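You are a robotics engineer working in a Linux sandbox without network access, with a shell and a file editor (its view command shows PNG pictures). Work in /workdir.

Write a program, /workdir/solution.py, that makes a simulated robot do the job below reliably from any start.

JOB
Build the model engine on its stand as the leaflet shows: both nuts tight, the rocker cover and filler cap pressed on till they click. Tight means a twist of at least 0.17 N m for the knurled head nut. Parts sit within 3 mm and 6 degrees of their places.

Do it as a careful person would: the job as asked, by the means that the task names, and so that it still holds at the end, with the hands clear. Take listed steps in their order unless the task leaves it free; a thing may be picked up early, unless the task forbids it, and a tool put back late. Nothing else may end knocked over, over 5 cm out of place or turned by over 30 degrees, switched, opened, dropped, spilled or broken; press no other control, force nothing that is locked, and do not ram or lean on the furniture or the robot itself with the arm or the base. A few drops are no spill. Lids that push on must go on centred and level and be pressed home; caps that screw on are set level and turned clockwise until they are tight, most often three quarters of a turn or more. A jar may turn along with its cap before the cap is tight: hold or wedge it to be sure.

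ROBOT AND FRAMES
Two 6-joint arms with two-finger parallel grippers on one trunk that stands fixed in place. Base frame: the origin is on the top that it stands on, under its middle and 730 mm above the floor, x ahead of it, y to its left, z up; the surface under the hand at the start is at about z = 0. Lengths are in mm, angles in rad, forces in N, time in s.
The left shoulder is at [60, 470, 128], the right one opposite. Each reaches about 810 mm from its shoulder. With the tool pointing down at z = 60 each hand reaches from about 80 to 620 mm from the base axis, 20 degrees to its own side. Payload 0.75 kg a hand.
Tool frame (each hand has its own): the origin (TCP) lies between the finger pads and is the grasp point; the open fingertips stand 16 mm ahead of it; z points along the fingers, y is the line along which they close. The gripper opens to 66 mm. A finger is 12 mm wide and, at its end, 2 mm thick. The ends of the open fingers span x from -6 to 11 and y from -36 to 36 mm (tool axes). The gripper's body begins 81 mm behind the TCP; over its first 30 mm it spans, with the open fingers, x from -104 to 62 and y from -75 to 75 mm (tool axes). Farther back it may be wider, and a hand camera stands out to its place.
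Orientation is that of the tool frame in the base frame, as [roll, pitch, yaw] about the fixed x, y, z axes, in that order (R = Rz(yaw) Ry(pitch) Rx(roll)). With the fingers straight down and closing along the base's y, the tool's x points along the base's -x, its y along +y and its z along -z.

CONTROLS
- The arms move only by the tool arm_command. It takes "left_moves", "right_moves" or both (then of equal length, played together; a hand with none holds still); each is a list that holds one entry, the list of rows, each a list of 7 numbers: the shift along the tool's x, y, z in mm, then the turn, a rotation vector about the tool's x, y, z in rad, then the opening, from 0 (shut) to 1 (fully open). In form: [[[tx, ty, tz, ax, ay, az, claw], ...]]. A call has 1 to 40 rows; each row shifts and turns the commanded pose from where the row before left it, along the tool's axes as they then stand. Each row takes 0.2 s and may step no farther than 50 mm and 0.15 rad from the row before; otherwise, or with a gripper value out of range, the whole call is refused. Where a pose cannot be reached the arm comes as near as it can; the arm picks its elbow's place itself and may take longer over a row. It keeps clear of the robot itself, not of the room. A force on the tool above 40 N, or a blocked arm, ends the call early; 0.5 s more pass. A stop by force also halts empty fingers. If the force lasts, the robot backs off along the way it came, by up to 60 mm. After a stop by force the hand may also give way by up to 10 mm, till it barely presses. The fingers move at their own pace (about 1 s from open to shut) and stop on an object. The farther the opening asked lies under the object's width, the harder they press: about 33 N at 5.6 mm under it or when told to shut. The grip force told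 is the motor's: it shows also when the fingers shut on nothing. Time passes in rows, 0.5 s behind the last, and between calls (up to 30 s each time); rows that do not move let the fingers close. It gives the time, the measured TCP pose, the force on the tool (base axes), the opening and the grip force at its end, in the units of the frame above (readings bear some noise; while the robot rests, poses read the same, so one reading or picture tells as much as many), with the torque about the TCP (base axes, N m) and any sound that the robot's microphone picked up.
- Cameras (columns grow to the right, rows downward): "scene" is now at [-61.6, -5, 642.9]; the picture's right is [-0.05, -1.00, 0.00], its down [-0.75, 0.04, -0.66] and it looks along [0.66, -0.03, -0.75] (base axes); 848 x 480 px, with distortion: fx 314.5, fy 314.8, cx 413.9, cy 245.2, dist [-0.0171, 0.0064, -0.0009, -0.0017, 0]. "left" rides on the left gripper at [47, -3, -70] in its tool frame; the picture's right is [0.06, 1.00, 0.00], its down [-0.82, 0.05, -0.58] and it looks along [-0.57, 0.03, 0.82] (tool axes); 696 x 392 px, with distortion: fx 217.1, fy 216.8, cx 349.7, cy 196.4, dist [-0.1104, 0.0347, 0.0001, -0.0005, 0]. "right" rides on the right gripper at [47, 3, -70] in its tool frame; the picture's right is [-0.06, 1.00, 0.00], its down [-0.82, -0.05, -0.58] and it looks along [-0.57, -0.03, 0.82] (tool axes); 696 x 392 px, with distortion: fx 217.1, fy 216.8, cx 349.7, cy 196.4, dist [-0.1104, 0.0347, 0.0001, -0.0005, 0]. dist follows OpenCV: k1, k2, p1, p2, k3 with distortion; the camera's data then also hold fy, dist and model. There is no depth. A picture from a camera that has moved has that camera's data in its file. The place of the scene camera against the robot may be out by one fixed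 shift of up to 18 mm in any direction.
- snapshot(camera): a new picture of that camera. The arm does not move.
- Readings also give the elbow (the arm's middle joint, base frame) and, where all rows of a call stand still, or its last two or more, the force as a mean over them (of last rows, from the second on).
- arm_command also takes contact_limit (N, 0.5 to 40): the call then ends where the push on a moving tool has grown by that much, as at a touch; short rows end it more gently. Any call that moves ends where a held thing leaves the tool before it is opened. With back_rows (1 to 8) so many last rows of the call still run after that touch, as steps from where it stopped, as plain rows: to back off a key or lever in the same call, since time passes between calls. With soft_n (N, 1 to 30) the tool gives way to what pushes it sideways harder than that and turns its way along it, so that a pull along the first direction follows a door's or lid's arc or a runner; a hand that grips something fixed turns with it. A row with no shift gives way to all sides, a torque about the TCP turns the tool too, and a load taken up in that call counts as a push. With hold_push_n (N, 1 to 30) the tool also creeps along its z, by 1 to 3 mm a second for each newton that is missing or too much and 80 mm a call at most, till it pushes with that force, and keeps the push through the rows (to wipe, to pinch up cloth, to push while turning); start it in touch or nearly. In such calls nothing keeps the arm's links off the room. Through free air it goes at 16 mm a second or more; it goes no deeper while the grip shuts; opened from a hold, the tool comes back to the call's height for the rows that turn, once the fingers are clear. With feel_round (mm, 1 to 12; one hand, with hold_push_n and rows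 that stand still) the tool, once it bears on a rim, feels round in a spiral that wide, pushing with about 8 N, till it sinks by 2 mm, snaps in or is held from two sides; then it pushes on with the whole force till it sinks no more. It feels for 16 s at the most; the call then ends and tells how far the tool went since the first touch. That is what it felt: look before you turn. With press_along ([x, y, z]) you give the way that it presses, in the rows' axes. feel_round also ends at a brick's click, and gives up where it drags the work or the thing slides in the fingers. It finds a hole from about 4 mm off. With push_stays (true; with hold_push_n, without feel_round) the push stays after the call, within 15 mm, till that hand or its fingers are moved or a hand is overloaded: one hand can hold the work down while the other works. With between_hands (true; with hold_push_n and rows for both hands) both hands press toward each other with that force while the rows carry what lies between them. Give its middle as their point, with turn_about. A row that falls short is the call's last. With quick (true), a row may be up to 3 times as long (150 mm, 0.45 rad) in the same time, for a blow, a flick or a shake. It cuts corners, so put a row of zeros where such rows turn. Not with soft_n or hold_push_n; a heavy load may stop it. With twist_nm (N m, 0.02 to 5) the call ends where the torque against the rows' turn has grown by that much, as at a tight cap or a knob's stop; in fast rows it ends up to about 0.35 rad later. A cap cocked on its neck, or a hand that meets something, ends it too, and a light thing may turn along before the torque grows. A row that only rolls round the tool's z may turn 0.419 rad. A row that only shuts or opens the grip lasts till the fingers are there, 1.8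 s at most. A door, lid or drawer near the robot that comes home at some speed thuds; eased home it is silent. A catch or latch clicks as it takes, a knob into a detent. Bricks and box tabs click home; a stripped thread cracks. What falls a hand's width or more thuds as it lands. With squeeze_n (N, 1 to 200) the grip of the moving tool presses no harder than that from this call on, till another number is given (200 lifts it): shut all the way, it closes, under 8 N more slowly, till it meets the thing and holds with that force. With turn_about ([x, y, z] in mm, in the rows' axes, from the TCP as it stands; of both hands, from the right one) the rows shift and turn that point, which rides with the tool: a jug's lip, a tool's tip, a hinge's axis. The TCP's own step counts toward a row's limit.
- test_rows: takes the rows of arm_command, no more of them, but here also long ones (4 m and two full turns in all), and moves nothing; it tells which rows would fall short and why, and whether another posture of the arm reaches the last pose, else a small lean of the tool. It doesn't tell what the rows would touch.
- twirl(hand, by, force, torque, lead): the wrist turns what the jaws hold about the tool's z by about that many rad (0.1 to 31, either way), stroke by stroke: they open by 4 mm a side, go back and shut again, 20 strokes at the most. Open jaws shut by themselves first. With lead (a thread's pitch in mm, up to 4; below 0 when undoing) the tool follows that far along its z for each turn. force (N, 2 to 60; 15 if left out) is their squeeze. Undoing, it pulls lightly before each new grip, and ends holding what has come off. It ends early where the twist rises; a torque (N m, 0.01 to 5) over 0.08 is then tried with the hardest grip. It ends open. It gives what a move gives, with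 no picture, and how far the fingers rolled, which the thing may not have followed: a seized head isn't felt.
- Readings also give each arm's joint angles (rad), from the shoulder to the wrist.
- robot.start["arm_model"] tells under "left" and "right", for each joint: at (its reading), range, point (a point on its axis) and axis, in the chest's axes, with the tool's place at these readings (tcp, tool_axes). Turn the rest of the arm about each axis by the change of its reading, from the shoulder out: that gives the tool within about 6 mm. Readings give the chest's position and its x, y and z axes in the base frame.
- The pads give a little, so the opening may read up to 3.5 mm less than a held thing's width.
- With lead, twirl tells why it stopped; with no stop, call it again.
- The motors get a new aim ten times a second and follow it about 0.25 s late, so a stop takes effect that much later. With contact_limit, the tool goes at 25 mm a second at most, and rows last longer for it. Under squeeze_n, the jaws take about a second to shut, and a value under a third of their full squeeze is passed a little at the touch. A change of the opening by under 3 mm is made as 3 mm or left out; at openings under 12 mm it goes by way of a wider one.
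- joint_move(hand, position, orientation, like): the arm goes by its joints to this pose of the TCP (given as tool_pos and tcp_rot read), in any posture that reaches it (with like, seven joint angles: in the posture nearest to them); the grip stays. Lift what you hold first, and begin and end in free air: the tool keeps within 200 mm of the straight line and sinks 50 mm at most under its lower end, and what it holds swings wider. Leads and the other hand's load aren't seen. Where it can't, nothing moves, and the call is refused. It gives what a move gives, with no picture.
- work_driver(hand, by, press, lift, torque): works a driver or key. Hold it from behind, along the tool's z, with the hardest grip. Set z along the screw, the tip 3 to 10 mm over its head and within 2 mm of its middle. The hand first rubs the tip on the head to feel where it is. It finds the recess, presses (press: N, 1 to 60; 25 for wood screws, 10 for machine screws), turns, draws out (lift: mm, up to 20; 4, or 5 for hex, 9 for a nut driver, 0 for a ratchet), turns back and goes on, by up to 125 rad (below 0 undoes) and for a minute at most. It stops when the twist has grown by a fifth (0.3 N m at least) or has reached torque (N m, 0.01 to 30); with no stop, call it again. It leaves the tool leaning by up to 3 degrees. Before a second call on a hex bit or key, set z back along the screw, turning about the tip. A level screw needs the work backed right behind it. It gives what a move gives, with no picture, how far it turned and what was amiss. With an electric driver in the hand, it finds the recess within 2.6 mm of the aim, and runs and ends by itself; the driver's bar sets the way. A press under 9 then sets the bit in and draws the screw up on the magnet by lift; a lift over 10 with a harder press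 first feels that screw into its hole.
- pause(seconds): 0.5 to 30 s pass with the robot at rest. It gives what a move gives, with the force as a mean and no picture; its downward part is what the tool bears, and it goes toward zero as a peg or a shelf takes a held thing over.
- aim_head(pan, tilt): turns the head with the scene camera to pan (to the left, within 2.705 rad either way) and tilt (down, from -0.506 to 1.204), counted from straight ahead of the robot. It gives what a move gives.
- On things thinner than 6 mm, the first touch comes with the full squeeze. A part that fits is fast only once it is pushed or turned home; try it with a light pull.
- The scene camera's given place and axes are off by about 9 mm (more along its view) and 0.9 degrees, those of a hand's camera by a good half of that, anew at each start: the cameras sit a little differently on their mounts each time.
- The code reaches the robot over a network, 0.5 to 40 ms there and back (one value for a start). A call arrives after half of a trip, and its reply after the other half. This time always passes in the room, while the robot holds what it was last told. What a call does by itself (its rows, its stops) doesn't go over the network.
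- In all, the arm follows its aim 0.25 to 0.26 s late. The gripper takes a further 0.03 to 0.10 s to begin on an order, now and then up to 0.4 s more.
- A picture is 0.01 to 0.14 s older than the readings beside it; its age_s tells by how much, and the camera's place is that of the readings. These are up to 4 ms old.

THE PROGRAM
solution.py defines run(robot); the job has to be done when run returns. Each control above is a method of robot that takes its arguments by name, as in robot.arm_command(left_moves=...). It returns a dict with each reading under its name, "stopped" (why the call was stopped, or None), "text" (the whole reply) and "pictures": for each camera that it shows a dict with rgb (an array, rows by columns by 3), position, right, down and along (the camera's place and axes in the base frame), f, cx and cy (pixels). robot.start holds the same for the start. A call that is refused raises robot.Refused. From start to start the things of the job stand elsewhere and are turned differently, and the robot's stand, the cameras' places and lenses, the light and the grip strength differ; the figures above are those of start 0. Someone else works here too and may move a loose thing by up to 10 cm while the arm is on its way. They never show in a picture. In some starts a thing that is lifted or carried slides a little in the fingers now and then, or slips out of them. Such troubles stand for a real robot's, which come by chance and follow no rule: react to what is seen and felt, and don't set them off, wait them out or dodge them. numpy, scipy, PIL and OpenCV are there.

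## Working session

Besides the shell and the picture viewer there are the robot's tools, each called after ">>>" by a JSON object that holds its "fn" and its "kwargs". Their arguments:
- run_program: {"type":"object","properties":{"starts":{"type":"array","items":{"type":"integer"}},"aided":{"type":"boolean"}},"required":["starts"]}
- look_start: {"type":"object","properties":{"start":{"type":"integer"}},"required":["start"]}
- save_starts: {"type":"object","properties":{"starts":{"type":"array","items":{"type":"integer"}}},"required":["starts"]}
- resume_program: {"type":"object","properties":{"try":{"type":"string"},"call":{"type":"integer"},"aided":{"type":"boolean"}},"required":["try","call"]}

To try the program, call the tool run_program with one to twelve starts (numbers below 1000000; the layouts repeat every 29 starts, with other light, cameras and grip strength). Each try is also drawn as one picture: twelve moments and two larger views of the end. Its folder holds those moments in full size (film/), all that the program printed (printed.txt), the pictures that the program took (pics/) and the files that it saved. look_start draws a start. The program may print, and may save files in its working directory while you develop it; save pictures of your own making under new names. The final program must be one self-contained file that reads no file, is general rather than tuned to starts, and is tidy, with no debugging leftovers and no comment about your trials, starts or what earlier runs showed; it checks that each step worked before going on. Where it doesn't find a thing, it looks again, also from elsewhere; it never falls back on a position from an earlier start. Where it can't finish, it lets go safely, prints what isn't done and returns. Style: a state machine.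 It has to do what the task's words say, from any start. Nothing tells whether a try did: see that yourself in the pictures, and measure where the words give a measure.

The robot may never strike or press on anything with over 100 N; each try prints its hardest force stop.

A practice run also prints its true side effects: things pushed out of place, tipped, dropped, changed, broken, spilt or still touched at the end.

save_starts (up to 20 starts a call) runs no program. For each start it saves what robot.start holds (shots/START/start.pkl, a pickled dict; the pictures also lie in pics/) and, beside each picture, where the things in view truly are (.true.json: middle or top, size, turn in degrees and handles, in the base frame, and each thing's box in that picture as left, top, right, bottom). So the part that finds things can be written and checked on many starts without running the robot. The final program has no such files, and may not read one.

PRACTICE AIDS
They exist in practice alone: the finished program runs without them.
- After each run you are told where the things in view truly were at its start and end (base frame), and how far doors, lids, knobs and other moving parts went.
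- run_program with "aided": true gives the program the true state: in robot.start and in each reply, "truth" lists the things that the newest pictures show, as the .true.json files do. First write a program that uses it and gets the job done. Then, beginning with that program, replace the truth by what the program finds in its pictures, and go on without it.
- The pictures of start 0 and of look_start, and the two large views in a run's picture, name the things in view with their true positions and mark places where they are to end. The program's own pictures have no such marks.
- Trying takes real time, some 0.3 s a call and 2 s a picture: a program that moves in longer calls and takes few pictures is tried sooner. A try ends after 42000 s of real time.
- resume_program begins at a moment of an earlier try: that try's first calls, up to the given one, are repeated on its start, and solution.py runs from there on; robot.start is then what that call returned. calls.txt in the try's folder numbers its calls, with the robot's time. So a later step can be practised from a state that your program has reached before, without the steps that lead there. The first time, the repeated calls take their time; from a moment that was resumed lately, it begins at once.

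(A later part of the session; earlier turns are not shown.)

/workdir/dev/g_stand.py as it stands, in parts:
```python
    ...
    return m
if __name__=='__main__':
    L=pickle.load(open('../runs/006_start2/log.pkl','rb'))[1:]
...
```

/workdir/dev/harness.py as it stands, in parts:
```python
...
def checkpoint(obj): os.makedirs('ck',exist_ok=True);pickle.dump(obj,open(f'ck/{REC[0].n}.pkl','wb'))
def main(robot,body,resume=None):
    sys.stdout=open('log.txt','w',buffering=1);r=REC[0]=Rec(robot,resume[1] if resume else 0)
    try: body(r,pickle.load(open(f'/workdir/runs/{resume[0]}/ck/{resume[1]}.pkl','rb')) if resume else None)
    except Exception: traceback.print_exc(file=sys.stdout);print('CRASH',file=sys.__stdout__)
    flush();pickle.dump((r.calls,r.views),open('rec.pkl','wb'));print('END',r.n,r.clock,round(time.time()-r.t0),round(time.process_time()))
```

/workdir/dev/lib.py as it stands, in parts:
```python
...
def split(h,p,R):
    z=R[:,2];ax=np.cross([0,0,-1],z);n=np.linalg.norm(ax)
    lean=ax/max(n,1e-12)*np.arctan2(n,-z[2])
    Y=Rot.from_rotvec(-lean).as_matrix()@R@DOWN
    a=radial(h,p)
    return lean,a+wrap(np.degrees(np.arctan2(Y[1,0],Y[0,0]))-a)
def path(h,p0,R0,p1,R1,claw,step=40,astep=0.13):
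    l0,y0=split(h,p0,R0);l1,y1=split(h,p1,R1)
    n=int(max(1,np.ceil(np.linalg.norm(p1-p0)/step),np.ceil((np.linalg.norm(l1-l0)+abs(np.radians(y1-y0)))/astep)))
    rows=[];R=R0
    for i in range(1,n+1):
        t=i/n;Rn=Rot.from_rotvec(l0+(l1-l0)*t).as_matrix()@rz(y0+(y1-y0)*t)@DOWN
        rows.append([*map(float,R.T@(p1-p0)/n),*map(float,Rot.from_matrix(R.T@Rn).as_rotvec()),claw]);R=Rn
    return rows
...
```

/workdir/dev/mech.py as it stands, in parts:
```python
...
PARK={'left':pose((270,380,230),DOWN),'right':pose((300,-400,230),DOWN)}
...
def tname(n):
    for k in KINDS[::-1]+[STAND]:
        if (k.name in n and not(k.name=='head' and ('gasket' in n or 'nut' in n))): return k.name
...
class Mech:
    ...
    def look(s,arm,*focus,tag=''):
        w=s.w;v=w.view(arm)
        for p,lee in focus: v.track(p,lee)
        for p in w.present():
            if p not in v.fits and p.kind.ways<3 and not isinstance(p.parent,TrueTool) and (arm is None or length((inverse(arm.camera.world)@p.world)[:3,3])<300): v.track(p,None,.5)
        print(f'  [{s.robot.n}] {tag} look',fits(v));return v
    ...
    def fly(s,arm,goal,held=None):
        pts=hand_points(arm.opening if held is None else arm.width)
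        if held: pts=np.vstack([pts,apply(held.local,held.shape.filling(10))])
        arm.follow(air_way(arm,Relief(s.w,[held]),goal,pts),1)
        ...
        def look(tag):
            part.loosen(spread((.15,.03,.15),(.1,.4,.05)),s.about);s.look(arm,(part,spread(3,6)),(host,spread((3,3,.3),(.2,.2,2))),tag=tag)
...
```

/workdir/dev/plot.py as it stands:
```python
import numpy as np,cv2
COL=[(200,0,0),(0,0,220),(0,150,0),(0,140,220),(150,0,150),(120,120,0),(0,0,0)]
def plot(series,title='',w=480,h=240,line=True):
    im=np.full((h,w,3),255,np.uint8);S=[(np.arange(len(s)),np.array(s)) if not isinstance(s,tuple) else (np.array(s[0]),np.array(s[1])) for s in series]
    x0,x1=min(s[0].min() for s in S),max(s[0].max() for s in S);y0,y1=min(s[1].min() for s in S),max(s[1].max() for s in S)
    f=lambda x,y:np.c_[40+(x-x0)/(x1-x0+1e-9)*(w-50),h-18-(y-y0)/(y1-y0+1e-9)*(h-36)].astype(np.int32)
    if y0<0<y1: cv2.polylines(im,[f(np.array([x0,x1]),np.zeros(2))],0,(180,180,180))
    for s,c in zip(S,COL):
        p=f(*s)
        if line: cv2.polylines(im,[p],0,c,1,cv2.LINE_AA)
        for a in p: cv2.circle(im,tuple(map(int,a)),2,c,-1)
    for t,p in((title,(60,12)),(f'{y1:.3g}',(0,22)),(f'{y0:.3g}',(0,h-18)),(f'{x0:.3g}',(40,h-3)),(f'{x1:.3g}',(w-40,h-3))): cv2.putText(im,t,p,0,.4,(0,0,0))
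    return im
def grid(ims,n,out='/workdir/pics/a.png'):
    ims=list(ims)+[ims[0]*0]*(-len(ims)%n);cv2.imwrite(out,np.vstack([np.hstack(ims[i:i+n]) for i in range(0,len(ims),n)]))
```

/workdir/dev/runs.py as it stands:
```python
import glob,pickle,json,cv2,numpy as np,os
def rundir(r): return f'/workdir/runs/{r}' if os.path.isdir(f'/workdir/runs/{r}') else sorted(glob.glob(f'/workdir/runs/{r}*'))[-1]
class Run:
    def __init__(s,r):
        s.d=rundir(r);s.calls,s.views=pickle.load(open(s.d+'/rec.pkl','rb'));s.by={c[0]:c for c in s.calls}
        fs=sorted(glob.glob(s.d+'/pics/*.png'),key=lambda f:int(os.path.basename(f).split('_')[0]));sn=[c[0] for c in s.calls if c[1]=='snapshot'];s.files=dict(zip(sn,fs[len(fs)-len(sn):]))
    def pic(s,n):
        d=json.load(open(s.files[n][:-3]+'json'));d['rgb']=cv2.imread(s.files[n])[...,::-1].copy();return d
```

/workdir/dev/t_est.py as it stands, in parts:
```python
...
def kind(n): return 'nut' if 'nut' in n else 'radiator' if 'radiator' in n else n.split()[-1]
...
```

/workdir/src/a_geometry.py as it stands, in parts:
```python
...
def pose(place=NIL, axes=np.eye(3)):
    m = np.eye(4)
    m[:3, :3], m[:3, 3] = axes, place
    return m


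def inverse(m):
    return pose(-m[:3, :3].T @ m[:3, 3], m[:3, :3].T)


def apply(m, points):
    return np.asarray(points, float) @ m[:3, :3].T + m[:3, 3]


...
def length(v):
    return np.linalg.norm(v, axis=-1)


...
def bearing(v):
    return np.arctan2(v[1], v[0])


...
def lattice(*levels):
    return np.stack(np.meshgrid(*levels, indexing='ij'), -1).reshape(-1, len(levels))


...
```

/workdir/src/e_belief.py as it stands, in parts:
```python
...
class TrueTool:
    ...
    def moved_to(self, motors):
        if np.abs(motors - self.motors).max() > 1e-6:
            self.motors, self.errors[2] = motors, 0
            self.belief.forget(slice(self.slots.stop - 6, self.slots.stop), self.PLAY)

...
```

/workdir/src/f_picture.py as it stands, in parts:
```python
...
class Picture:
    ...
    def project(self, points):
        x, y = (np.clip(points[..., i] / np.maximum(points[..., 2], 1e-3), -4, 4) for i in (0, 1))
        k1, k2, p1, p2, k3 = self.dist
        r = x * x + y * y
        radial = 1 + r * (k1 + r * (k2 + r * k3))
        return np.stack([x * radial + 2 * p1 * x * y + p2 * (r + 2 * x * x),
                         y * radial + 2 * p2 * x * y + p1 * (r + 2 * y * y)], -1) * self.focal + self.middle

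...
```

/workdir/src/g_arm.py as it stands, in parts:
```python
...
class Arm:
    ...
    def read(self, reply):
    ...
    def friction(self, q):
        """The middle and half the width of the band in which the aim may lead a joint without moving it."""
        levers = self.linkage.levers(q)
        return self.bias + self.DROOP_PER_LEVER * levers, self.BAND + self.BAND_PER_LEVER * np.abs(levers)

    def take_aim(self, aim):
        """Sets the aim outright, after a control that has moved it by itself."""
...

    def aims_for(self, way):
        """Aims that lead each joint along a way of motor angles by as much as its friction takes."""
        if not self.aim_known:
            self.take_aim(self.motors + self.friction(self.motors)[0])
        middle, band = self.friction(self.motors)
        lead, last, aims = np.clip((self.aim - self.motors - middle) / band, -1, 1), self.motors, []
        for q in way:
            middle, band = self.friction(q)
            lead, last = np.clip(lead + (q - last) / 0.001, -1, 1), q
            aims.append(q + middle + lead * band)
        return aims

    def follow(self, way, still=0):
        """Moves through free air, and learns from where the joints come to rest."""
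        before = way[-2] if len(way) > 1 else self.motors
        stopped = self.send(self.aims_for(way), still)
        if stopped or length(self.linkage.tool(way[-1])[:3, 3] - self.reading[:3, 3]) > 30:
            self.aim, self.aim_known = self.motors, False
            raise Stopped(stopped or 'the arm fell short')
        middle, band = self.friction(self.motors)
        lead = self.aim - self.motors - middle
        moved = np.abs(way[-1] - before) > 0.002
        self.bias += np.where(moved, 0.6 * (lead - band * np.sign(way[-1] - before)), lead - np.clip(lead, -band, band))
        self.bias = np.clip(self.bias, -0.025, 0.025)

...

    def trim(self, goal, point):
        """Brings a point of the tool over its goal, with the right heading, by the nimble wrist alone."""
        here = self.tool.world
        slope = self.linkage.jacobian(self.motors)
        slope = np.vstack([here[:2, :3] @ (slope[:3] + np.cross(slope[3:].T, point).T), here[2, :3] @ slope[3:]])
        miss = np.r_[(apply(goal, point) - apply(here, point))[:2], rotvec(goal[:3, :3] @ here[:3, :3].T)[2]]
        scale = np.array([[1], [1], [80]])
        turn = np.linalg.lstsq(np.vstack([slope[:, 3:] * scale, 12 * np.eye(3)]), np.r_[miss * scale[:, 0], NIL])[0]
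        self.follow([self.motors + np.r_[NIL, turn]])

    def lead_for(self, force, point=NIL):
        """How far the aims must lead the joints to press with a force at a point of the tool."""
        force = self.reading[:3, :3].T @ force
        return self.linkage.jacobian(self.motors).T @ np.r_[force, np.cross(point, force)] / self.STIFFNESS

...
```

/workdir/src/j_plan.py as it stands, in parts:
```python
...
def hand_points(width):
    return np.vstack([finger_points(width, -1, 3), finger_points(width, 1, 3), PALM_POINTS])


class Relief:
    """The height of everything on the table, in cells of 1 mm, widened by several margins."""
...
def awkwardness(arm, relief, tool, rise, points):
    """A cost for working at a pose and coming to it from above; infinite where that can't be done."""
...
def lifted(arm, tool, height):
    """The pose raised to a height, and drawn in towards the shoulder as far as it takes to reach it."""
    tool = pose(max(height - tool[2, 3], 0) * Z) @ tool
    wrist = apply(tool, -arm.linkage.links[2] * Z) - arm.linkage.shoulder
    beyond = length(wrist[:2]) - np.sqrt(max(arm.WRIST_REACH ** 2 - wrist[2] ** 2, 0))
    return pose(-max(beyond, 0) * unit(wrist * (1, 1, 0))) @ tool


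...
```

View /workdir/pics/a.png

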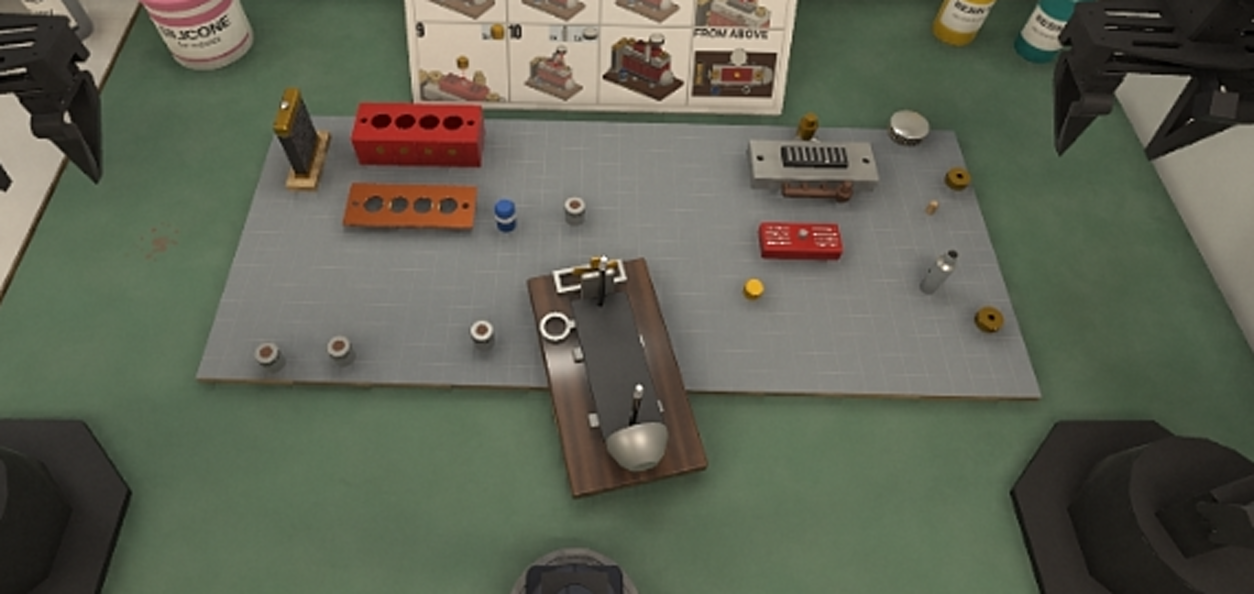

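```bash
cd /workdir && python3 - <<'E'
import sys;sys.path[:0]=['dev']
from runs import *;from lib import onz
R=Run('012_start13');d=R.pic(4)
f=lambda u,v:(150+u/2.2,130+v/2.2)
print('left base',onz(d,[f(82,420),f(130,490),f(65,585)],15))
print('right base',onz(d,[f(1055,422),f(1012,492),f(1165,424)],15))
print('mast',onz(d,[f(578,546),f(515,590),f(640,590)],15))
print('table left edge',onz(d,[f(0,298),f(138,0)],0),'right wall',onz(d,[f(1125,110),f(1254,330)],0))
print('tub',onz(d,[f(210,68)],0),'bottles',onz(d,[f(960,45),f(1040,62)],0),'leaflet',onz(d,[f(413,107),f(782,113)],0))
E
python3 - <<'E'
p='/workdir/src/g_arm.py';s=open(p).read()
a=s.index("    def aims_for");b=s.index("    def follow")
s=s[:a]+'''    def aims_for(self, way):
        """Aims that lead each joint along a way of motor angles by as much as its friction takes."""
        if not self.aim_known:
            self.take_aim(self.motors + self.friction(self.motors)[0])
        lead, last, aims = 0, self.motors, []
        for q in way:
            middle, band = self.friction(q)
            lead, last = np.clip(lead + (q - last) / 0.0015, -1, 1), q
            aims.append(q + middle + lead * band)
        return aims

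'''+s[b:]
a=s.index("    def trim");b=s.index("    def lead_for")
s=s[:a]+s[b:]
open(p,'w').write(s)
p='/workdir/src/j_plan.py';s=open(p).read()
s+='''

def viewpoint(world, relief, place, arms, turns=(0, -50, 50, -100, 100)):
    """An arm and a pose from which its camera sees a place from close by."""
    options, points = [], hand_points(WIDEST)
    for arm in arms:
        for turn, lean, height in lattice(turns, (0, 20), (85, 120, 170)):
            axes = rot(bearing(place - arm.linkage.shoulder) * Z) @ rot(-lean * DEG * Y) @ rot(turn * DEG * Z) @ DOWN
            tool = lifted(arm, pose(place, axes) @ pose((0.45 * height, 0, -height)), 0)
            cost = awkwardness(arm, relief, tool, 0, points + 20 * Z) + abs(turn - turns[0]) / 300
            options.append((cost + length((tool @ arm.camera.local)[:3, 3] - place) / 50 + lean / 60, arm, tool))
    return min(options, key=lambda option: option[0])
'''
s=s.replace("np.sqrt(max(arm.WRIST_REACH ** 2 -","np.sqrt(max((arm.WRIST_REACH - 0.5) ** 2 -")
open(p,'w').write(s)
E
cat > dev/x_col.py <<'E'
from mech import *
def body(robot,_):
    s=Mech(robot);w=s.w;rng=np.random.default_rng(int(robot.clock*10));checkpoint(s);s.look(None);shots=[]
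    seen={}
    def note():
        for t in robot.truth:
            k=tname(t['name'])
            if k and k!='stand' and (KIND[k].ways>2 or k=='rocker cover') and not any(length(np.array(t['centre'])-c)<12 for c in seen): seen[tuple(t['centre'])]=t
    note();done=set();last=None
    while len(done)<len(seen):
        c=max((c for c in seen if c not in done),key=lambda c:c[1]);done.add(c)
        for turns in [(0,-50,50,-100,100)]+[(80,-80)]*(seen[c]['tilt']>3):
            place=np.r_[c[:2]+rng.normal(0,6,2),15];cost,arm,T=viewpoint(w,Relief(w),place,w.arms,turns)
            if last and last is not arm: s.fly(last,PARK[last.side])
            last=arm;s.fly(arm,T);s.look(arm,tag=f"{seen[c]['name']} {cost:.1f}");shots.append((robot.n,arm.side,[a.motors for a in w.arms],place));note()
    pickle.dump((s,shots),open('col.pkl','wb'))
E
cat > solution.py <<'E'
import sys; sys.path[:0]=['/workdir/dev']
import harness,x_col
def run(robot): harness.main(robot,x_col.body)
E
```

```text
left base [[151.44726445 422.8049673   15.        ]
 [ 92.79199553 363.13923664  15.        ]
 [ 21.29951623 389.71933003  15.        ]]
right base [[ 149.35088543 -403.98917629   15.        ]
 [  90.71170373 -349.07719386   15.        ]
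 [ 147.08930883 -498.15590715   15.        ]]
mast [[ 50.54878194   1.89822019  15.        ]
 [ 18.89136393  49.20623369  15.        ]
 [ 18.79082561 -44.91334718  15.        ]]
table left edge [[278.07918128 555.04357745   0.        ]
 [708.9839504  559.17170724   0.        ]] right wall [[ 522.57804975 -619.7865274     0.        ]
 [ 243.54906658 -633.35288529    0.        ]]
tub [[587.64770328 435.50906023   0.        ]] bottles [[ 628.22865575 -459.04345928    0.        ]
 [ 599.54547039 -547.42002183    0.        ]] leaflet [[ 525.33157375  189.24408859    0.        ]
 [ 516.73625995 -226.47681215    0.        ]]
```

>>> {"fn": "run_program", "kwargs": {"starts": [1,2,4,6,7,8,11,12,20,22,24,28], "aided": true}}

```text
start 1: the program ran to its end; ended at 97 s after 56 calls; force stops 0; side effects: none; picture: runs/016_start1/film.png
truly, at the start (base frame, mm): engine display stand middle [362.0, -39.0, 70.0], turned -90.0 degrees; model engine block middle [477.0, 165.0, 30.0], turned -90.0 degrees; model piston middle [537.0, 209.0, 12.0], turned 149.0 degrees; model piston middle [245.0, 355.0, 10.0], turned 3.0 degrees; model piston middle [462.0, 353.0, 10.0], turned 179.0 degrees; model piston middle [206.0, 103.0, 21.0], turned -42.0 degrees; model head gasket middle [392.0, 165.0, 19.0], turned -90.0 degrees; model cylinder head middle [461.0, -252.0, 28.0], turned -90.0 degrees; model air cleaner middle [353.0, -255.0, 18.0], turned 146.0 degrees; model exhaust stack middle [335.0, -387.0, 39.0], turned -18.0 degrees; model radiator core middle [452.0, 283.0, 54.0], turned -90.0 degrees; model oil filter middle [288.0, 197.0, 26.0], turned 82.0 degrees; knurled head nut middle [242.0, -359.0, 16.0], turned 175.0 degrees; knurled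 head nut middle [380.0, -359.0, 16.0], turned -161.0 degrees; model rocker cover middle [234.0, -62.0, 21.0], turned -122.0 degrees; model filler cap middle [500.0, -445.0, 7.0], turned -148.0 degrees
truly, at the end (base frame, mm): engine display stand middle [362.0, -39.0, 70.0], turned -90.0 degrees; model engine block middle [477.0, 165.0, 30.0], turned -90.0 degrees; model piston middle [537.0, 209.0, 12.0], turned 149.0 degrees; model piston middle [245.0, 355.0, 10.0], turned 3.0 degrees; model piston middle [462.0, 353.0, 10.0], turned 179.0 degrees; model piston middle [206.0, 103.0, 21.0], turned -42.0 degrees; model head gasket middle [392.0, 165.0, 19.0], turned -90.0 degrees; model cylinder head middle [461.0, -252.0, 28.0], turned -90.0 degrees; model air cleaner middle [353.0, -255.0, 18.0], turned 146.0 degrees; model exhaust stack middle [335.0, -387.0, 39.0], turned -18.0 degrees; model radiator core middle [452.0, 283.0, 54.0], turned -90.0 degrees; model oil filter middle [288.0, 197.0, 26.0], turned 82.0 degrees; knurled head nut middle [242.0, -359.0, 16.0], turned 175.0 degrees; knurled head nut middle [380.0, -359.0, 16.0], turned -161.0 degrees; model rocker cover middle [234.0, -62.0, 21.0], turned -122.0 degrees; model filler cap middle [500.0, -445.0, 7.0], turned -148.0 degrees

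start 2: the program ran to its end; ended at 89 s after 54 calls; force stops 0; side effects: none; picture: runs/016_start2/film.png
truly, at the start (base frame, mm): engine display stand middle [261.0, -163.0, 69.0], turned -6.0 degrees; model engine block middle [477.0, 165.0, 30.0], turned -90.0 degrees; model piston middle [207.0, 18.0, 21.0], turned 165.0 degrees; model piston middle [232.0, -45.0, 21.0], turned -72.0 degrees; model piston middle [223.0, 285.0, 21.0], turned -176.0 degrees; model piston middle [271.0, 306.0, 21.0], turned 178.0 degrees; model head gasket middle [392.0, 165.0, 19.0], turned -90.0 degrees; model cylinder head middle [461.0, -252.0, 28.0], turned -90.0 degrees; model air cleaner middle [295.0, -361.0, 18.0], turned 63.0 degrees; model exhaust stack middle [387.0, -274.0, 39.0], turned 19.0 degrees; model radiator core middle [452.0, 283.0, 54.0], turned -90.0 degrees; model oil filter middle [264.0, 108.0, 26.0], turned 72.0 degrees; knurled head nut middle [396.0, -458.0, 7.0], turned -106.0 degrees; knurled head nut middle [336.0, -281.0, 16.0], turned 149.0 degrees; model rocker cover middle [210.0, -301.0, 21.0], turned -17.0 degrees; model filler cap middle [470.0, -378.0, 16.0], turned 121.0 degrees
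truly, at the end (base frame, mm): engine display stand middle [261.0, -163.0, 69.0], turned -6.0 degrees; model engine block middle [477.0, 165.0, 30.0], turned -90.0 degrees; model piston middle [207.0, 18.0, 21.0], turned 165.0 degrees; model piston middle [232.0, -45.0, 21.0], turned -72.0 degrees; model piston middle [223.0, 285.0, 21.0], turned -176.0 degrees; model piston middle [271.0, 306.0, 21.0], turned 178.0 degrees; model head gasket middle [392.0, 165.0, 19.0], turned -90.0 degrees; model cylinder head middle [461.0, -252.0, 28.0], turned -90.0 degrees; model air cleaner middle [295.0, -361.0, 18.0], turned 63.0 degrees; model exhaust stack middle [387.0, -274.0, 39.0], turned 19.0 degrees; model radiator core middle [452.0, 283.0, 54.0], turned -90.0 degrees; model oil filter middle [264.0, 108.0, 26.0], turned 72.0 degrees; knurled head nut middle [396.0, -458.0, 7.0], turned -106.0 degrees; knurled head nut middle [336.0, -281.0, 16.0], turned 149.0 degrees; model rocker cover middle [210.0, -301.0, 21.0], turned -17.0 degrees; model filler cap middle [470.0, -378.0, 16.0], turned 121.0 degrees

start 4: the program ran to its end; ended at 98 s after 54 calls; force stops 0; side effects: none; picture: runs/016_start4/film.png
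truly, at the start (base frame, mm): engine display stand middle [352.0, -36.0, 70.0], turned -89.0 degrees; model engine block middle [462.0, 103.0, 30.0], turned -102.0 degrees; model piston middle [540.0, 292.0, 12.0], turned -35.0 degrees; model piston middle [202.0, -86.0, 21.0], turned 20.0 degrees; model piston middle [259.0, 329.0, 21.0], turned -45.0 degrees; model piston middle [505.0, 253.0, 21.0], turned 89.0 degrees; model head gasket middle [380.0, 168.0, 19.0], turned -89.0 degrees; model cylinder head middle [453.0, -248.0, 28.0], turned -89.0 degrees; model air cleaner middle [425.0, -430.0, 16.0], turned 118.0 degrees; model exhaust stack middle [296.0, -247.0, 39.0], turned -60.0 degrees; model radiator core middle [438.0, 286.0, 54.0], turned -89.0 degrees; model oil filter middle [206.0, 268.0, 26.0], turned 94.0 degrees; knurled head nut middle [225.0, 2.0, 16.0], turned 129.0 degrees; knurled head nut middle [204.0, 80.0, 16.0], turned -25.0 degrees; model rocker cover middle [205.0, -304.0, 21.0], turned 104.0 degrees; model filler cap middle [358.0, -244.0, 16.0], turned -55.0 degrees
truly, at the end (base frame, mm): engine display stand middle [352.0, -36.0, 70.0], turned -89.0 degrees; model engine block middle [462.0, 103.0, 30.0], turned -102.0 degrees; model piston middle [540.0, 292.0, 12.0], turned -35.0 degrees; model piston middle [202.0, -86.0, 21.0], turned 20.0 degrees; model piston middle [259.0, 329.0, 21.0], turned -45.0 degrees; model piston middle [505.0, 253.0, 21.0], turned 89.0 degrees; model head gasket middle [380.0, 168.0, 19.0], turned -89.0 degrees; model cylinder head middle [453.0, -248.0, 28.0], turned -89.0 degrees; model air cleaner middle [425.0, -430.0, 16.0], turned 118.0 degrees; model exhaust stack middle [296.0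, -247.0, 39.0], turned -60.0 degrees; model radiator core middle [438.0, 286.0, 54.0], turned -89.0 degrees; model oil filter middle [206.0, 268.0, 26.0], turned 94.0 degrees; knurled head nut middle [225.0, 2.0, 16.0], turned 129.0 degrees; knurled head nut middle [204.0, 80.0, 16.0], turned -25.0 degrees; model rocker cover middle [205.0, -304.0, 21.0], turned 104.0 degrees; model filler cap middle [358.0, -244.0, 16.0], turned -55.0 degrees

start 6: the program ran to its end; ended at 96 s after 56 calls; force stops 0; side effects: none; picture: runs/016_start6/film.png
truly, at the start (base frame, mm): engine display stand middle [334.0, -77.0, 70.0], turned -161.0 degrees; model engine block middle [477.0, 165.0, 30.0], turned -90.0 degrees; model piston middle [299.0, 362.0, 10.0], turned -180.0 degrees; model piston middle [552.0, 320.0, 10.0], turned -92.0 degrees; model piston middle [226.0, 147.0, 21.0], turned 65.0 degrees; model piston middle [321.0, 77.0, 21.0], turned -141.0 degrees; model head gasket middle [392.0, 165.0, 19.0], turned -90.0 degrees; model cylinder head middle [461.0, -252.0, 28.0], turned -90.0 degrees; model air cleaner middle [353.0, -308.0, 18.0], turned 86.0 degrees; model exhaust stack middle [222.0, -313.0, 39.0], turned 44.0 degrees; model radiator core middle [452.0, 283.0, 54.0], turned -90.0 degrees; model oil filter middle [228.0, 214.0, 26.0], turned 6.0 degrees; knurled head nut middle [270.0, -232.0, 16.0], turned 149.0 degrees; knurled head nut middle [418.0, -409.0, 16.0], turned -89.0 degrees; model rocker cover middle [308.0, -404.0, 21.0], turned -69.0 degrees; model filler cap middle [252.0, -396.0, 16.0], turned 131.0 degrees
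truly, at the end (base frame, mm): engine display stand middle [334.0, -77.0, 70.0], turned -161.0 degrees; model engine block middle [477.0, 165.0, 30.0], turned -90.0 degrees; model piston middle [299.0, 362.0, 10.0], turned -180.0 degrees; model piston middle [552.0, 320.0, 10.0], turned -92.0 degrees; model piston middle [226.0, 147.0, 21.0], turned 65.0 degrees; model piston middle [321.0, 77.0, 21.0], turned -141.0 degrees; model head gasket middle [392.0, 165.0, 19.0], turned -90.0 degrees; model cylinder head middle [461.0, -252.0, 28.0], turned -90.0 degrees; model air cleaner middle [353.0, -308.0, 18.0], turned 86.0 degrees; model exhaust stack middle [222.0, -313.0, 39.0], turned 44.0 degrees; model radiator core middle [452.0, 283.0, 54.0], turned -90.0 degrees; model oil filter middle [228.0, 214.0, 26.0], turned 6.0 degrees; knurled head nut middle [270.0, -232.0, 16.0], turned 149.0 degrees; knurled head nut middle [418.0, -409.0, 16.0], turned -89.0 degrees; model rocker cover middle [308.0, -404.0, 21.0], turned -69.0 degrees; model filler cap middle [252.0, -396.0, 16.0], turned 131.0 degrees

start 7: the program ran to its end; ended at 99 s after 56 calls; force stops 0; side effects: none; picture: runs/016_start7/film.png
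truly, at the start (base frame, mm): engine display stand middle [376.0, -32.0, 70.0], turned -179.0 degrees; model engine block middle [471.0, 182.0, 30.0], turned 83.0 degrees; model piston middle [269.0, 78.0, 21.0], turned -140.0 degrees; model piston middle [229.0, 267.0, 21.0], turned 64.0 degrees; model piston middle [272.0, 287.0, 21.0], turned 75.0 degrees; model head gasket middle [392.0, 165.0, 19.0], turned -90.0 degrees; model cylinder head middle [461.0, -252.0, 28.0], turned -90.0 degrees; model air cleaner middle [333.0, -349.0, 18.0], turned 170.0 degrees; model exhaust stack middle [269.0, -127.0, 39.0], turned 104.0 degrees; model radiator core middle [452.0, 283.0, 54.0], turned -90.0 degrees; model oil filter middle [176.0, 103.0, 10.0], turned -90.0 degrees; knurled head nut middle [299.0, -288.0, 16.0], turned -50.0 degrees; knurled head nut middle [304.0, -403.0, 16.0], turned -83.0 degrees; model rocker cover middle [360.0, -227.0, 21.0], turned -90.0 degrees; model filler cap middle [231.0, -71.0, 16.0], turned 108.0 degrees; engine project board middle [362.0, -47.0, 12.0], turned -90.0 degrees
truly, at the end (base frame, mm): engine display stand middle [376.0, -32.0, 70.0], turned -179.0 degrees; model engine block middle [471.0, 182.0, 30.0], turned 83.0 degrees; model piston middle [269.0, 78.0, 21.0], turned -140.0 degrees; model piston middle [229.0, 267.0, 21.0], turned 64.0 degrees; model piston middle [272.0, 287.0, 21.0], turned 75.0 degrees; model head gasket middle [392.0, 165.0, 19.0], turned -90.0 degrees; model cylinder head middle [461.0, -252.0, 28.0], turned -90.0 degrees; model air cleaner middle [333.0, -349.0, 18.0], turned 170.0 degrees; model exhaust stack middle [269.0, -127.0, 39.0], turned 104.0 degrees; model radiator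 core middle [452.0, 283.0, 54.0], turned -90.0 degrees; model oil filter middle [176.0, 103.0, 10.0], turned -90.0 degrees; knurled head nut middle [299.0, -288.0, 16.0], turned -50.0 degrees; knurled head nut middle [304.0, -403.0, 16.0], turned -83.0 degrees; model rocker cover middle [360.0, -227.0, 21.0], turned -90.0 degrees; model filler cap middle [231.0, -71.0, 16.0], turned 108.0 degrees; engine project board middle [362.0, -47.0, 12.0], turned -90.0 degrees

start 8: the program ran to its end; ended at 91 s after 54 calls; force stops 0; side effects: none; picture: runs/016_start8/film.png
truly, at the start (base frame, mm): engine display stand middle [362.0, -39.0, 70.0], turned -90.0 degrees; model engine block middle [467.0, 125.0, 30.0], turned 85.0 degrees; model piston middle [403.0, 349.0, 12.0], turned 107.0 degrees; model piston middle [203.0, 161.0, 21.0], turned 36.0 degrees; model piston middle [465.0, 324.0, 21.0], turned 96.0 degrees; model piston middle [219.0, 260.0, 21.0], turned -129.0 degrees; model head gasket middle [392.0, 165.0, 19.0], turned -90.0 degrees; model cylinder head middle [461.0, -252.0, 28.0], turned -90.0 degrees; model air cleaner middle [236.0, -68.0, 18.0], turned 119.0 degrees; model exhaust stack middle [248.0, -338.0, 39.0], turned -129.0 degrees; model radiator core middle [452.0, 283.0, 54.0], turned -90.0 degrees; model oil filter middle [549.0, 289.0, 10.0], turned 103.0 degrees; knurled head nut middle [407.0, -351.0, 16.0], turned 11.0 degrees; knurled head nut middle [347.0, -220.0, 16.0], turned -17.0 degrees; model rocker cover middle [286.0, -394.0, 21.0], turned 2.0 degrees; model filler cap middle [455.0, -360.0, 16.0], turned 136.0 degrees
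truly, at the end (base frame, mm): engine display stand middle [362.0, -39.0, 70.0], turned -90.0 degrees; model engine block middle [467.0, 125.0, 30.0], turned 85.0 degrees; model piston middle [403.0, 349.0, 12.0], turned 107.0 degrees; model piston middle [203.0, 161.0, 21.0], turned 36.0 degrees; model piston middle [465.0, 324.0, 21.0], turned 96.0 degrees; model piston middle [219.0, 260.0, 21.0], turned -129.0 degrees; model head gasket middle [392.0, 165.0, 19.0], turned -90.0 degrees; model cylinder head middle [461.0, -252.0, 28.0], turned -90.0 degrees; model air cleaner middle [236.0, -68.0, 18.0], turned 119.0 degrees; model exhaust stack middle [248.0, -338.0, 39.0], turned -129.0 degrees; model radiator core middle [452.0, 283.0, 54.0], turned -90.0 degrees; model oil filter middle [549.0, 289.0, 10.0], turned 103.0 degrees; knurled head nut middle [407.0, -351.0, 16.0], turned 11.0 degrees; knurled head nut middle [347.0, -220.0, 16.0], turned -17.0 degrees; model rocker cover middle [286.0, -394.0, 21.0], turned 2.0 degrees; model filler cap middle [455.0, -360.0, 16.0], turned 136.0 degrees

start 11: the program ran to its end; ended at 94 s after 56 calls; force stops 0; side effects: none; picture: runs/016_start11/film.png
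truly, at the start (base frame, mm): engine display stand middle [390.0, -51.0, 70.0], turned -69.0 degrees; model engine block middle [477.0, 165.0, 30.0], turned -90.0 degrees; model piston middle [406.0, 353.0, 10.0], turned -9.0 degrees; model piston middle [323.0, 106.0, 21.0], turned -124.0 degrees; model piston middle [352.0, 277.0, 21.0], turned -47.0 degrees; model piston middle [217.0, 47.0, 21.0], turned 153.0 degrees; model head gasket middle [392.0, 165.0, 19.0], turned -90.0 degrees; model cylinder head middle [461.0, -252.0, 28.0], turned -90.0 degrees; model air cleaner middle [295.0, -397.0, 18.0], turned 28.0 degrees; model exhaust stack middle [315.0, -210.0, 39.0], turned -90.0 degrees; model radiator core middle [452.0, 283.0, 54.0], turned -90.0 degrees; model oil filter middle [217.0, 199.0, 26.0], turned 131.0 degrees; knurled head nut middle [204.0, -37.0, 16.0], turned -104.0 degrees; knurled head nut middle [269.0, -119.0, 16.0], turned -102.0 degrees; model rocker cover middle [410.0, -436.0, 19.0], turned -33.0 degrees; model filler cap middle [345.0, -298.0, 16.0], turned -35.0 degrees
truly, at the end (base frame, mm): engine display stand middle [390.0, -51.0, 70.0], turned -69.0 degrees; model engine block middle [477.0, 165.0, 30.0], turned -90.0 degrees; model piston middle [406.0, 353.0, 10.0], turned -9.0 degrees; model piston middle [323.0, 106.0, 21.0], turned -124.0 degrees; model piston middle [352.0, 277.0, 21.0], turned -47.0 degrees; model piston middle [217.0, 47.0, 21.0], turned 153.0 degrees; model head gasket middle [392.0, 165.0, 19.0], turned -90.0 degrees; model cylinder head middle [461.0, -252.0, 28.0], turned -90.0 degrees; model air cleaner middle [295.0, -397.0, 18.0], turned 28.0 degrees; model exhaust stack middle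 [315.0, -210.0, 39.0], turned -90.0 degrees; model radiator core middle [452.0, 283.0, 54.0], turned -90.0 degrees; model oil filter middle [217.0, 199.0, 26.0], turned 131.0 degrees; knurled head nut middle [204.0, -37.0, 16.0], turned -104.0 degrees; knurled head nut middle [269.0, -119.0, 16.0], turned -102.0 degrees; model rocker cover middle [410.0, -436.0, 19.0], turned -33.0 degrees; model filler cap middle [345.0, -298.0, 16.0], turned -35.0 degrees

start 12: the program ran to its end; ended at 93 s after 56 calls; force stops 0; side effects: none; picture: runs/016_start12/film.png
truly, at the start (base frame, mm): engine display stand middle [362.0, -39.0, 70.0], turned -90.0 degrees; model engine block middle [477.0, 165.0, 30.0], turned -90.0 degrees; model piston middle [305.0, 117.0, 21.0], turned 11.0 degrees; model piston middle [177.0, 23.0, 10.0], turned 90.0 degrees; model piston middle [274.0, 351.0, 12.0], turned -11.0 degrees; model piston middle [263.0, 225.0, 21.0], turned -23.0 degrees; model head gasket middle [392.0, 165.0, 19.0], turned -90.0 degrees; model cylinder head middle [461.0, -252.0, 28.0], turned -90.0 degrees; model air cleaner middle [361.0, -433.0, 16.0], turned 13.0 degrees; model exhaust stack middle [305.0, -350.0, 39.0], turned 23.0 degrees; model radiator core middle [452.0, 283.0, 54.0], turned -90.0 degrees; model oil filter middle [254.0, -30.0, 26.0], turned 171.0 degrees; knurled head nut middle [274.0, 44.0, 16.0], turned -1.0 degrees; knurled head nut middle [209.0, -73.0, 16.0], turned -118.0 degrees; model rocker cover middle [445.0, -383.0, 21.0], turned -151.0 degrees; model filler cap middle [286.0, -408.0, 16.0], turned 92.0 degrees
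truly, at the end (base frame, mm): engine display stand middle [362.0, -39.0, 70.0], turned -90.0 degrees; model engine block middle [477.0, 165.0, 30.0], turned -90.0 degrees; model piston middle [305.0, 117.0, 21.0], turned 11.0 degrees; model piston middle [177.0, 23.0, 10.0], turned 90.0 degrees; model piston middle [274.0, 351.0, 12.0], turned -11.0 degrees; model piston middle [263.0, 225.0, 21.0], turned -23.0 degrees; model head gasket middle [392.0, 165.0, 19.0], turned -90.0 degrees; model cylinder head middle [461.0, -252.0, 28.0], turned -90.0 degrees; model air cleaner middle [361.0, -433.0, 16.0], turned 13.0 degrees; model exhaust stack middle [305.0, -350.0, 39.0], turned 23.0 degrees; model radiator core middle [452.0, 283.0, 54.0], turned -90.0 degrees; model oil filter middle [254.0, -30.0, 26.0], turned 171.0 degrees; knurled head nut middle [274.0, 44.0, 16.0], turned -1.0 degrees; knurled head nut middle [209.0, -73.0, 16.0], turned -118.0 degrees; model rocker cover middle [445.0, -383.0, 21.0], turned -151.0 degrees; model filler cap middle [286.0, -408.0, 16.0], turned 92.0 degrees

start 20: the program ran to its end; ended at 98 s after 54 calls; force stops 0; side effects: none; picture: runs/016_start20/film.png
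truly, at the start (base frame, mm): engine display stand middle [379.0, -39.0, 70.0], turned 56.0 degrees; model engine block middle [477.0, 165.0, 30.0], turned -90.0 degrees; model piston middle [259.0, 175.0, 21.0], turned 180.0 degrees; model piston middle [540.0, 221.0, 12.0], turned -175.0 degrees; model piston middle [203.0, -25.0, 21.0], turned 168.0 degrees; model piston middle [266.0, 331.0, 21.0], turned 100.0 degrees; model head gasket middle [392.0, 165.0, 19.0], turned -90.0 degrees; model cylinder head middle [461.0, -252.0, 28.0], turned -90.0 degrees; model air cleaner middle [441.0, -407.0, 18.0], turned -77.0 degrees; model exhaust stack middle [171.0, -297.0, 9.0], turned -92.0 degrees; model radiator core middle [452.0, 283.0, 54.0], turned -90.0 degrees; model oil filter middle [416.0, 320.0, 26.0], turned 92.0 degrees; knurled head nut middle [366.0, -405.0, 16.0], turned 72.0 degrees; knurled head nut middle [353.0, -277.0, 16.0], turned 120.0 degrees; model rocker cover middle [291.0, -324.0, 21.0], turned -89.0 degrees; model filler cap middle [214.0, -62.0, 16.0], turned 36.0 degrees
truly, at the end (base frame, mm): engine display stand middle [379.0, -39.0, 70.0], turned 56.0 degrees; model engine block middle [477.0, 165.0, 30.0], turned -90.0 degrees; model piston middle [259.0, 175.0, 21.0], turned 180.0 degrees; model piston middle [540.0, 221.0, 12.0], turned -175.0 degrees; model piston middle [203.0, -25.0, 21.0], turned 168.0 degrees; model piston middle [266.0, 331.0, 21.0], turned 100.0 degrees; model head gasket middle [392.0, 165.0, 19.0], turned -90.0 degrees; model cylinder head middle [461.0, -252.0, 28.0], turned -90.0 degrees; model air cleaner middle [441.0, -407.0, 18.0], turned -77.0 degrees; model exhaust stack middle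 [171.0, -297.0, 9.0], turned -92.0 degrees; model radiator core middle [452.0, 283.0, 54.0], turned -90.0 degrees; model oil filter middle [416.0, 320.0, 26.0], turned 92.0 degrees; knurled head nut middle [366.0, -405.0, 16.0], turned 72.0 degrees; knurled head nut middle [353.0, -277.0, 16.0], turned 120.0 degrees; model rocker cover middle [291.0, -324.0, 21.0], turned -89.0 degrees; model filler cap middle [214.0, -62.0, 16.0], turned 36.0 degrees

start 22: the program ran to its end; ended at 94 s after 54 calls; force stops 0; side effects: none; picture: runs/016_start22/film.png
truly, at the start (base frame, mm): engine display stand middle [280.0, -39.0, 70.0], turned -22.0 degrees; model engine block middle [458.0, 161.0, 30.0], turned -88.0 degrees; model piston middle [411.0, 320.0, 21.0], turned 145.0 degrees; model piston middle [346.0, 293.0, 21.0], turned 3.0 degrees; model piston middle [236.0, 267.0, 21.0], turned -137.0 degrees; model piston middle [246.0, 96.0, 21.0], turned -65.0 degrees; model head gasket middle [373.0, 159.0, 19.0], turned -88.0 degrees; model cylinder head middle [455.0, -256.0, 28.0], turned -88.0 degrees; model air cleaner middle [505.0, -368.0, 18.0], turned -154.0 degrees; model exhaust stack middle [350.0, -277.0, 39.0], turned 97.0 degrees; model radiator core middle [430.0, 278.0, 54.0], turned -88.0 degrees; model oil filter middle [266.0, 352.0, 17.0], turned -85.0 degrees; knurled head nut middle [284.0, -280.0, 16.0], turned -111.0 degrees; knurled head nut middle [189.0, -314.0, 10.0], turned -69.0 degrees; model rocker cover middle [334.0, -431.0, 21.0], turned 157.0 degrees; model filler cap middle [300.0, -351.0, 16.0], turned 58.0 degrees
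truly, at the end (base frame, mm): engine display stand middle [280.0, -39.0, 70.0], turned -22.0 degrees; model engine block middle [458.0, 161.0, 30.0], turned -88.0 degrees; model piston middle [411.0, 320.0, 21.0], turned 145.0 degrees; model piston middle [346.0, 293.0, 21.0], turned 3.0 degrees; model piston middle [236.0, 267.0, 21.0], turned -137.0 degrees; model piston middle [246.0, 96.0, 21.0], turned -65.0 degrees; model head gasket middle [373.0, 159.0, 19.0], turned -88.0 degrees; model cylinder head middle [455.0, -256.0, 28.0], turned -88.0 degrees; model air cleaner middle [505.0, -368.0, 18.0], turned -154.0 degrees; model exhaust stack middle [350.0, -277.0, 39.0], turned 97.0 degrees; model radiator core middle [430.0, 278.0, 54.0], turned -88.0 degrees; model oil filter middle [266.0, 352.0, 17.0], turned -85.0 degrees; knurled head nut middle [284.0, -280.0, 16.0], turned -111.0 degrees; knurled head nut middle [189.0, -314.0, 10.0], turned -69.0 degrees; model rocker cover middle [334.0, -431.0, 21.0], turned 157.0 degrees; model filler cap middle [300.0, -351.0, 16.0], turned 58.0 degrees

start 24: the program ran to its end; ended at 94 s after 54 calls; force stops 0; side effects: none; picture: runs/016_start24/film.png
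truly, at the start (base frame, mm): engine display stand middle [300.0, -32.0, 70.0], turned 128.0 degrees; model engine block middle [475.0, 137.0, 30.0], turned 94.0 degrees; model piston middle [481.0, 236.0, 21.0], turned -15.0 degrees; model piston middle [485.0, 320.0, 21.0], turned -22.0 degrees; model piston middle [375.0, 285.0, 21.0], turned 40.0 degrees; model piston middle [306.0, 317.0, 21.0], turned -97.0 degrees; model head gasket middle [392.0, 165.0, 19.0], turned -90.0 degrees; model cylinder head middle [461.0, -252.0, 28.0], turned -90.0 degrees; model air cleaner middle [228.0, -331.0, 18.0], turned 44.0 degrees; model exhaust stack middle [333.0, -376.0, 39.0], turned -180.0 degrees; model radiator core middle [452.0, 283.0, 54.0], turned -90.0 degrees; model oil filter middle [206.0, 179.0, 26.0], turned 82.0 degrees; knurled head nut middle [311.0, -247.0, 16.0], turned 93.0 degrees; knurled head nut middle [424.0, -352.0, 16.0], turned -4.0 degrees; model rocker cover middle [378.0, -265.0, 21.0], turned -91.0 degrees; model filler cap middle [405.0, -437.0, 10.0], turned -4.0 degrees
truly, at the end (base frame, mm): engine display stand middle [300.0, -32.0, 70.0], turned 128.0 degrees; model engine block middle [475.0, 137.0, 30.0], turned 94.0 degrees; model piston middle [481.0, 236.0, 21.0], turned -15.0 degrees; model piston middle [485.0, 320.0, 21.0], turned -22.0 degrees; model piston middle [375.0, 285.0, 21.0], turned 40.0 degrees; model piston middle [306.0, 317.0, 21.0], turned -97.0 degrees; model head gasket middle [392.0, 165.0, 19.0], turned -90.0 degrees; model cylinder head middle [461.0, -252.0, 28.0], turned -90.0 degrees; model air cleaner middle [228.0, -331.0, 18.0], turned 44.0 degrees; model exhaust stack middle [333.0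, -376.0, 39.0], turned -180.0 degrees; model radiator core middle [452.0, 283.0, 54.0], turned -90.0 degrees; model oil filter middle [206.0, 179.0, 26.0], turned 82.0 degrees; knurled head nut middle [311.0, -247.0, 16.0], turned 93.0 degrees; knurled head nut middle [424.0, -352.0, 16.0], turned -4.0 degrees; model rocker cover middle [378.0, -265.0, 21.0], turned -91.0 degrees; model filler cap middle [405.0, -437.0, 10.0], turned -4.0 degrees

start 28: the program ran to its end; ended at 89 s after 54 calls; force stops 0; side effects: none; picture: runs/016_start28/film.png
truly, at the start (base frame, mm): engine display stand middle [266.0, -49.0, 70.0], turned 56.0 degrees; model engine block middle [462.0, 157.0, 30.0], turned -89.0 degrees; model piston middle [281.0, 311.0, 21.0], turned -34.0 degrees; model piston middle [379.0, 349.0, 12.0], turned 155.0 degrees; model piston middle [229.0, 344.0, 10.0], turned -171.0 degrees; model piston middle [267.0, 137.0, 21.0], turned 104.0 degrees; model head gasket middle [377.0, 155.0, 19.0], turned -89.0 degrees; model cylinder head middle [456.0, -260.0, 28.0], turned -89.0 degrees; model air cleaner middle [488.0, -399.0, 18.0], turned 178.0 degrees; model exhaust stack middle [300.0, -286.0, 39.0], turned 177.0 degrees; model radiator core middle [434.0, 275.0, 54.0], turned -89.0 degrees; model oil filter middle [234.0, 182.0, 26.0], turned 9.0 degrees; knurled head nut middle [301.0, -406.0, 16.0], turned 41.0 degrees; knurled head nut middle [352.0, -361.0, 16.0], turned -129.0 degrees; model rocker cover middle [355.0, -238.0, 21.0], turned -89.0 degrees; model filler cap middle [394.0, -429.0, 16.0], turned -24.0 degrees
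truly, at the end (base frame, mm): engine display stand middle [266.0, -49.0, 70.0], turned 56.0 degrees; model engine block middle [462.0, 157.0, 30.0], turned -89.0 degrees; model piston middle [281.0, 311.0, 21.0], turned -34.0 degrees; model piston middle [379.0, 349.0, 12.0], turned 155.0 degrees; model piston middle [229.0, 344.0, 10.0], turned -171.0 degrees; model piston middle [267.0, 137.0, 21.0], turned 104.0 degrees; model head gasket middle [377.0, 155.0, 19.0], turned -89.0 degrees; model cylinder head middle [456.0, -260.0, 28.0], turned -89.0 degrees; model air cleaner middle [488.0, -399.0, 18.0], turned 178.0 degrees; model exhaust stack middle [300.0, -286.0, 39.0], turned 177.0 degrees; model radiator core middle [434.0, 275.0, 54.0], turned -89.0 degrees; model oil filter middle [234.0, 182.0, 26.0], turned 9.0 degrees; knurled head nut middle [301.0, -406.0, 16.0], turned 41.0 degrees; knurled head nut middle [352.0, -361.0, 16.0], turned -129.0 degrees; model rocker cover middle [355.0, -238.0, 21.0], turned -89.0 degrees; model filler cap middle [394.0, -429.0, 16.0], turned -24.0 degrees
```

```bash
cd /workdir
cat > dev/col.py <<'E'
import sys;sys.path[:0]=['/workdir/dev','/workdir/src']
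from mech import *
from runs import Run
from plot import grid
DIRS=[os.path.basename(d) for d in sorted(glob.glob('/workdir/runs/016_*'),key=lambda d:int(d.split('start')[1]))]
def load(r):
    R=Run(r);s,shots=pickle.load(open(R.d+'/col.pkl','rb'));w=s.w
    for p in w.parts: p.kind=KIND[p.name];p.shape=p.kind.shape
    w.stand.kind=STAND;w.stand.shape=STAND.shape;w.board.kind=BOARD;w.board.shape=BOARD.shape
    return R,w,shots
def shots_of(r):
    R,w,shots=load(r)
    for n,side,motors,place in shots:
        for a,m in zip(w.arms,motors): a.motors=m;a.tool.moved_to(m)
        arm=[a for a in w.arms if a.side==side][0];ts=R.by[n][4];t=min(ts,key=lambda t:length(np.array(t['centre'])-place))
        yield R,w,n,arm,place,t,ts
def crop(pic,uv,half,z):
    im=cv2.warpAffine(np.ascontiguousarray(pic['rgb'][...,::-1]),np.array([[z,0,(half-uv[0])*z],[0,z,(half-uv[1])*z]],float),(int(2*half*z),)*2,flags=cv2.INTER_CUBIC);return im
if __name__=='__main__':
    ims=[];plain={}
    for r in DIRS:
        for R,w,n,arm,place,t,ts in shots_of(r):
            d=R.pic(n);uv=Picture(d).project(apply(inverse(arm.camera.world),t['centre']));im=cv2.rotate(crop(d,uv,40,2),cv2.ROTATE_180);cv2.putText(im,f"{r[9:]}/{n} T{t['tilt']}",(2,12),0,.4,(0,255,255))
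            if t['tilt']>3: ims.append(im)
            else: plain.setdefault(t['name'],[]).append(im)
    grid(ims[::2]+[i for k,v in plain.items() if 'cover' not in k for i in v[::max(1,len(v)//4)][:4]],8)
E
OMP_NUM_THREADS=1 python3 dev/col.py; tail -n 12 runs/016_start1/log.txt | cut -c1-150
```

```text
  [35] model piston 3.8 look diator:33,0.82,1.5 gasket:178,0.88,1.5
  [37] model piston 4.5 look diator:125,0.59,1.7
  [39] model piston 4.1 look diator:105,0.73,1.9 block:189,0.78,2.3
  [41] model oil filter 3.8 look gasket:166,0.83,0.8
  [43] model piston 3.8 look gasket:100,0.82,0.1
  [45] model rocker cover 3.8 look stand:238,0.83,1.0  cover:120,0.88,1.5
  [48] model air cleaner 3.8 look head:245,0.68,1.2  cover:39,0.91,2.4
  [50] knurled head nut 3.9 look 
  [52] knurled head nut 4.0 look head:255,0.65,1.2
  [54] model exhaust stack 3.8 look 
  [56] model filler cap 3.8 look head:158,0.78,1.4
END 56 96.7 92 11
```

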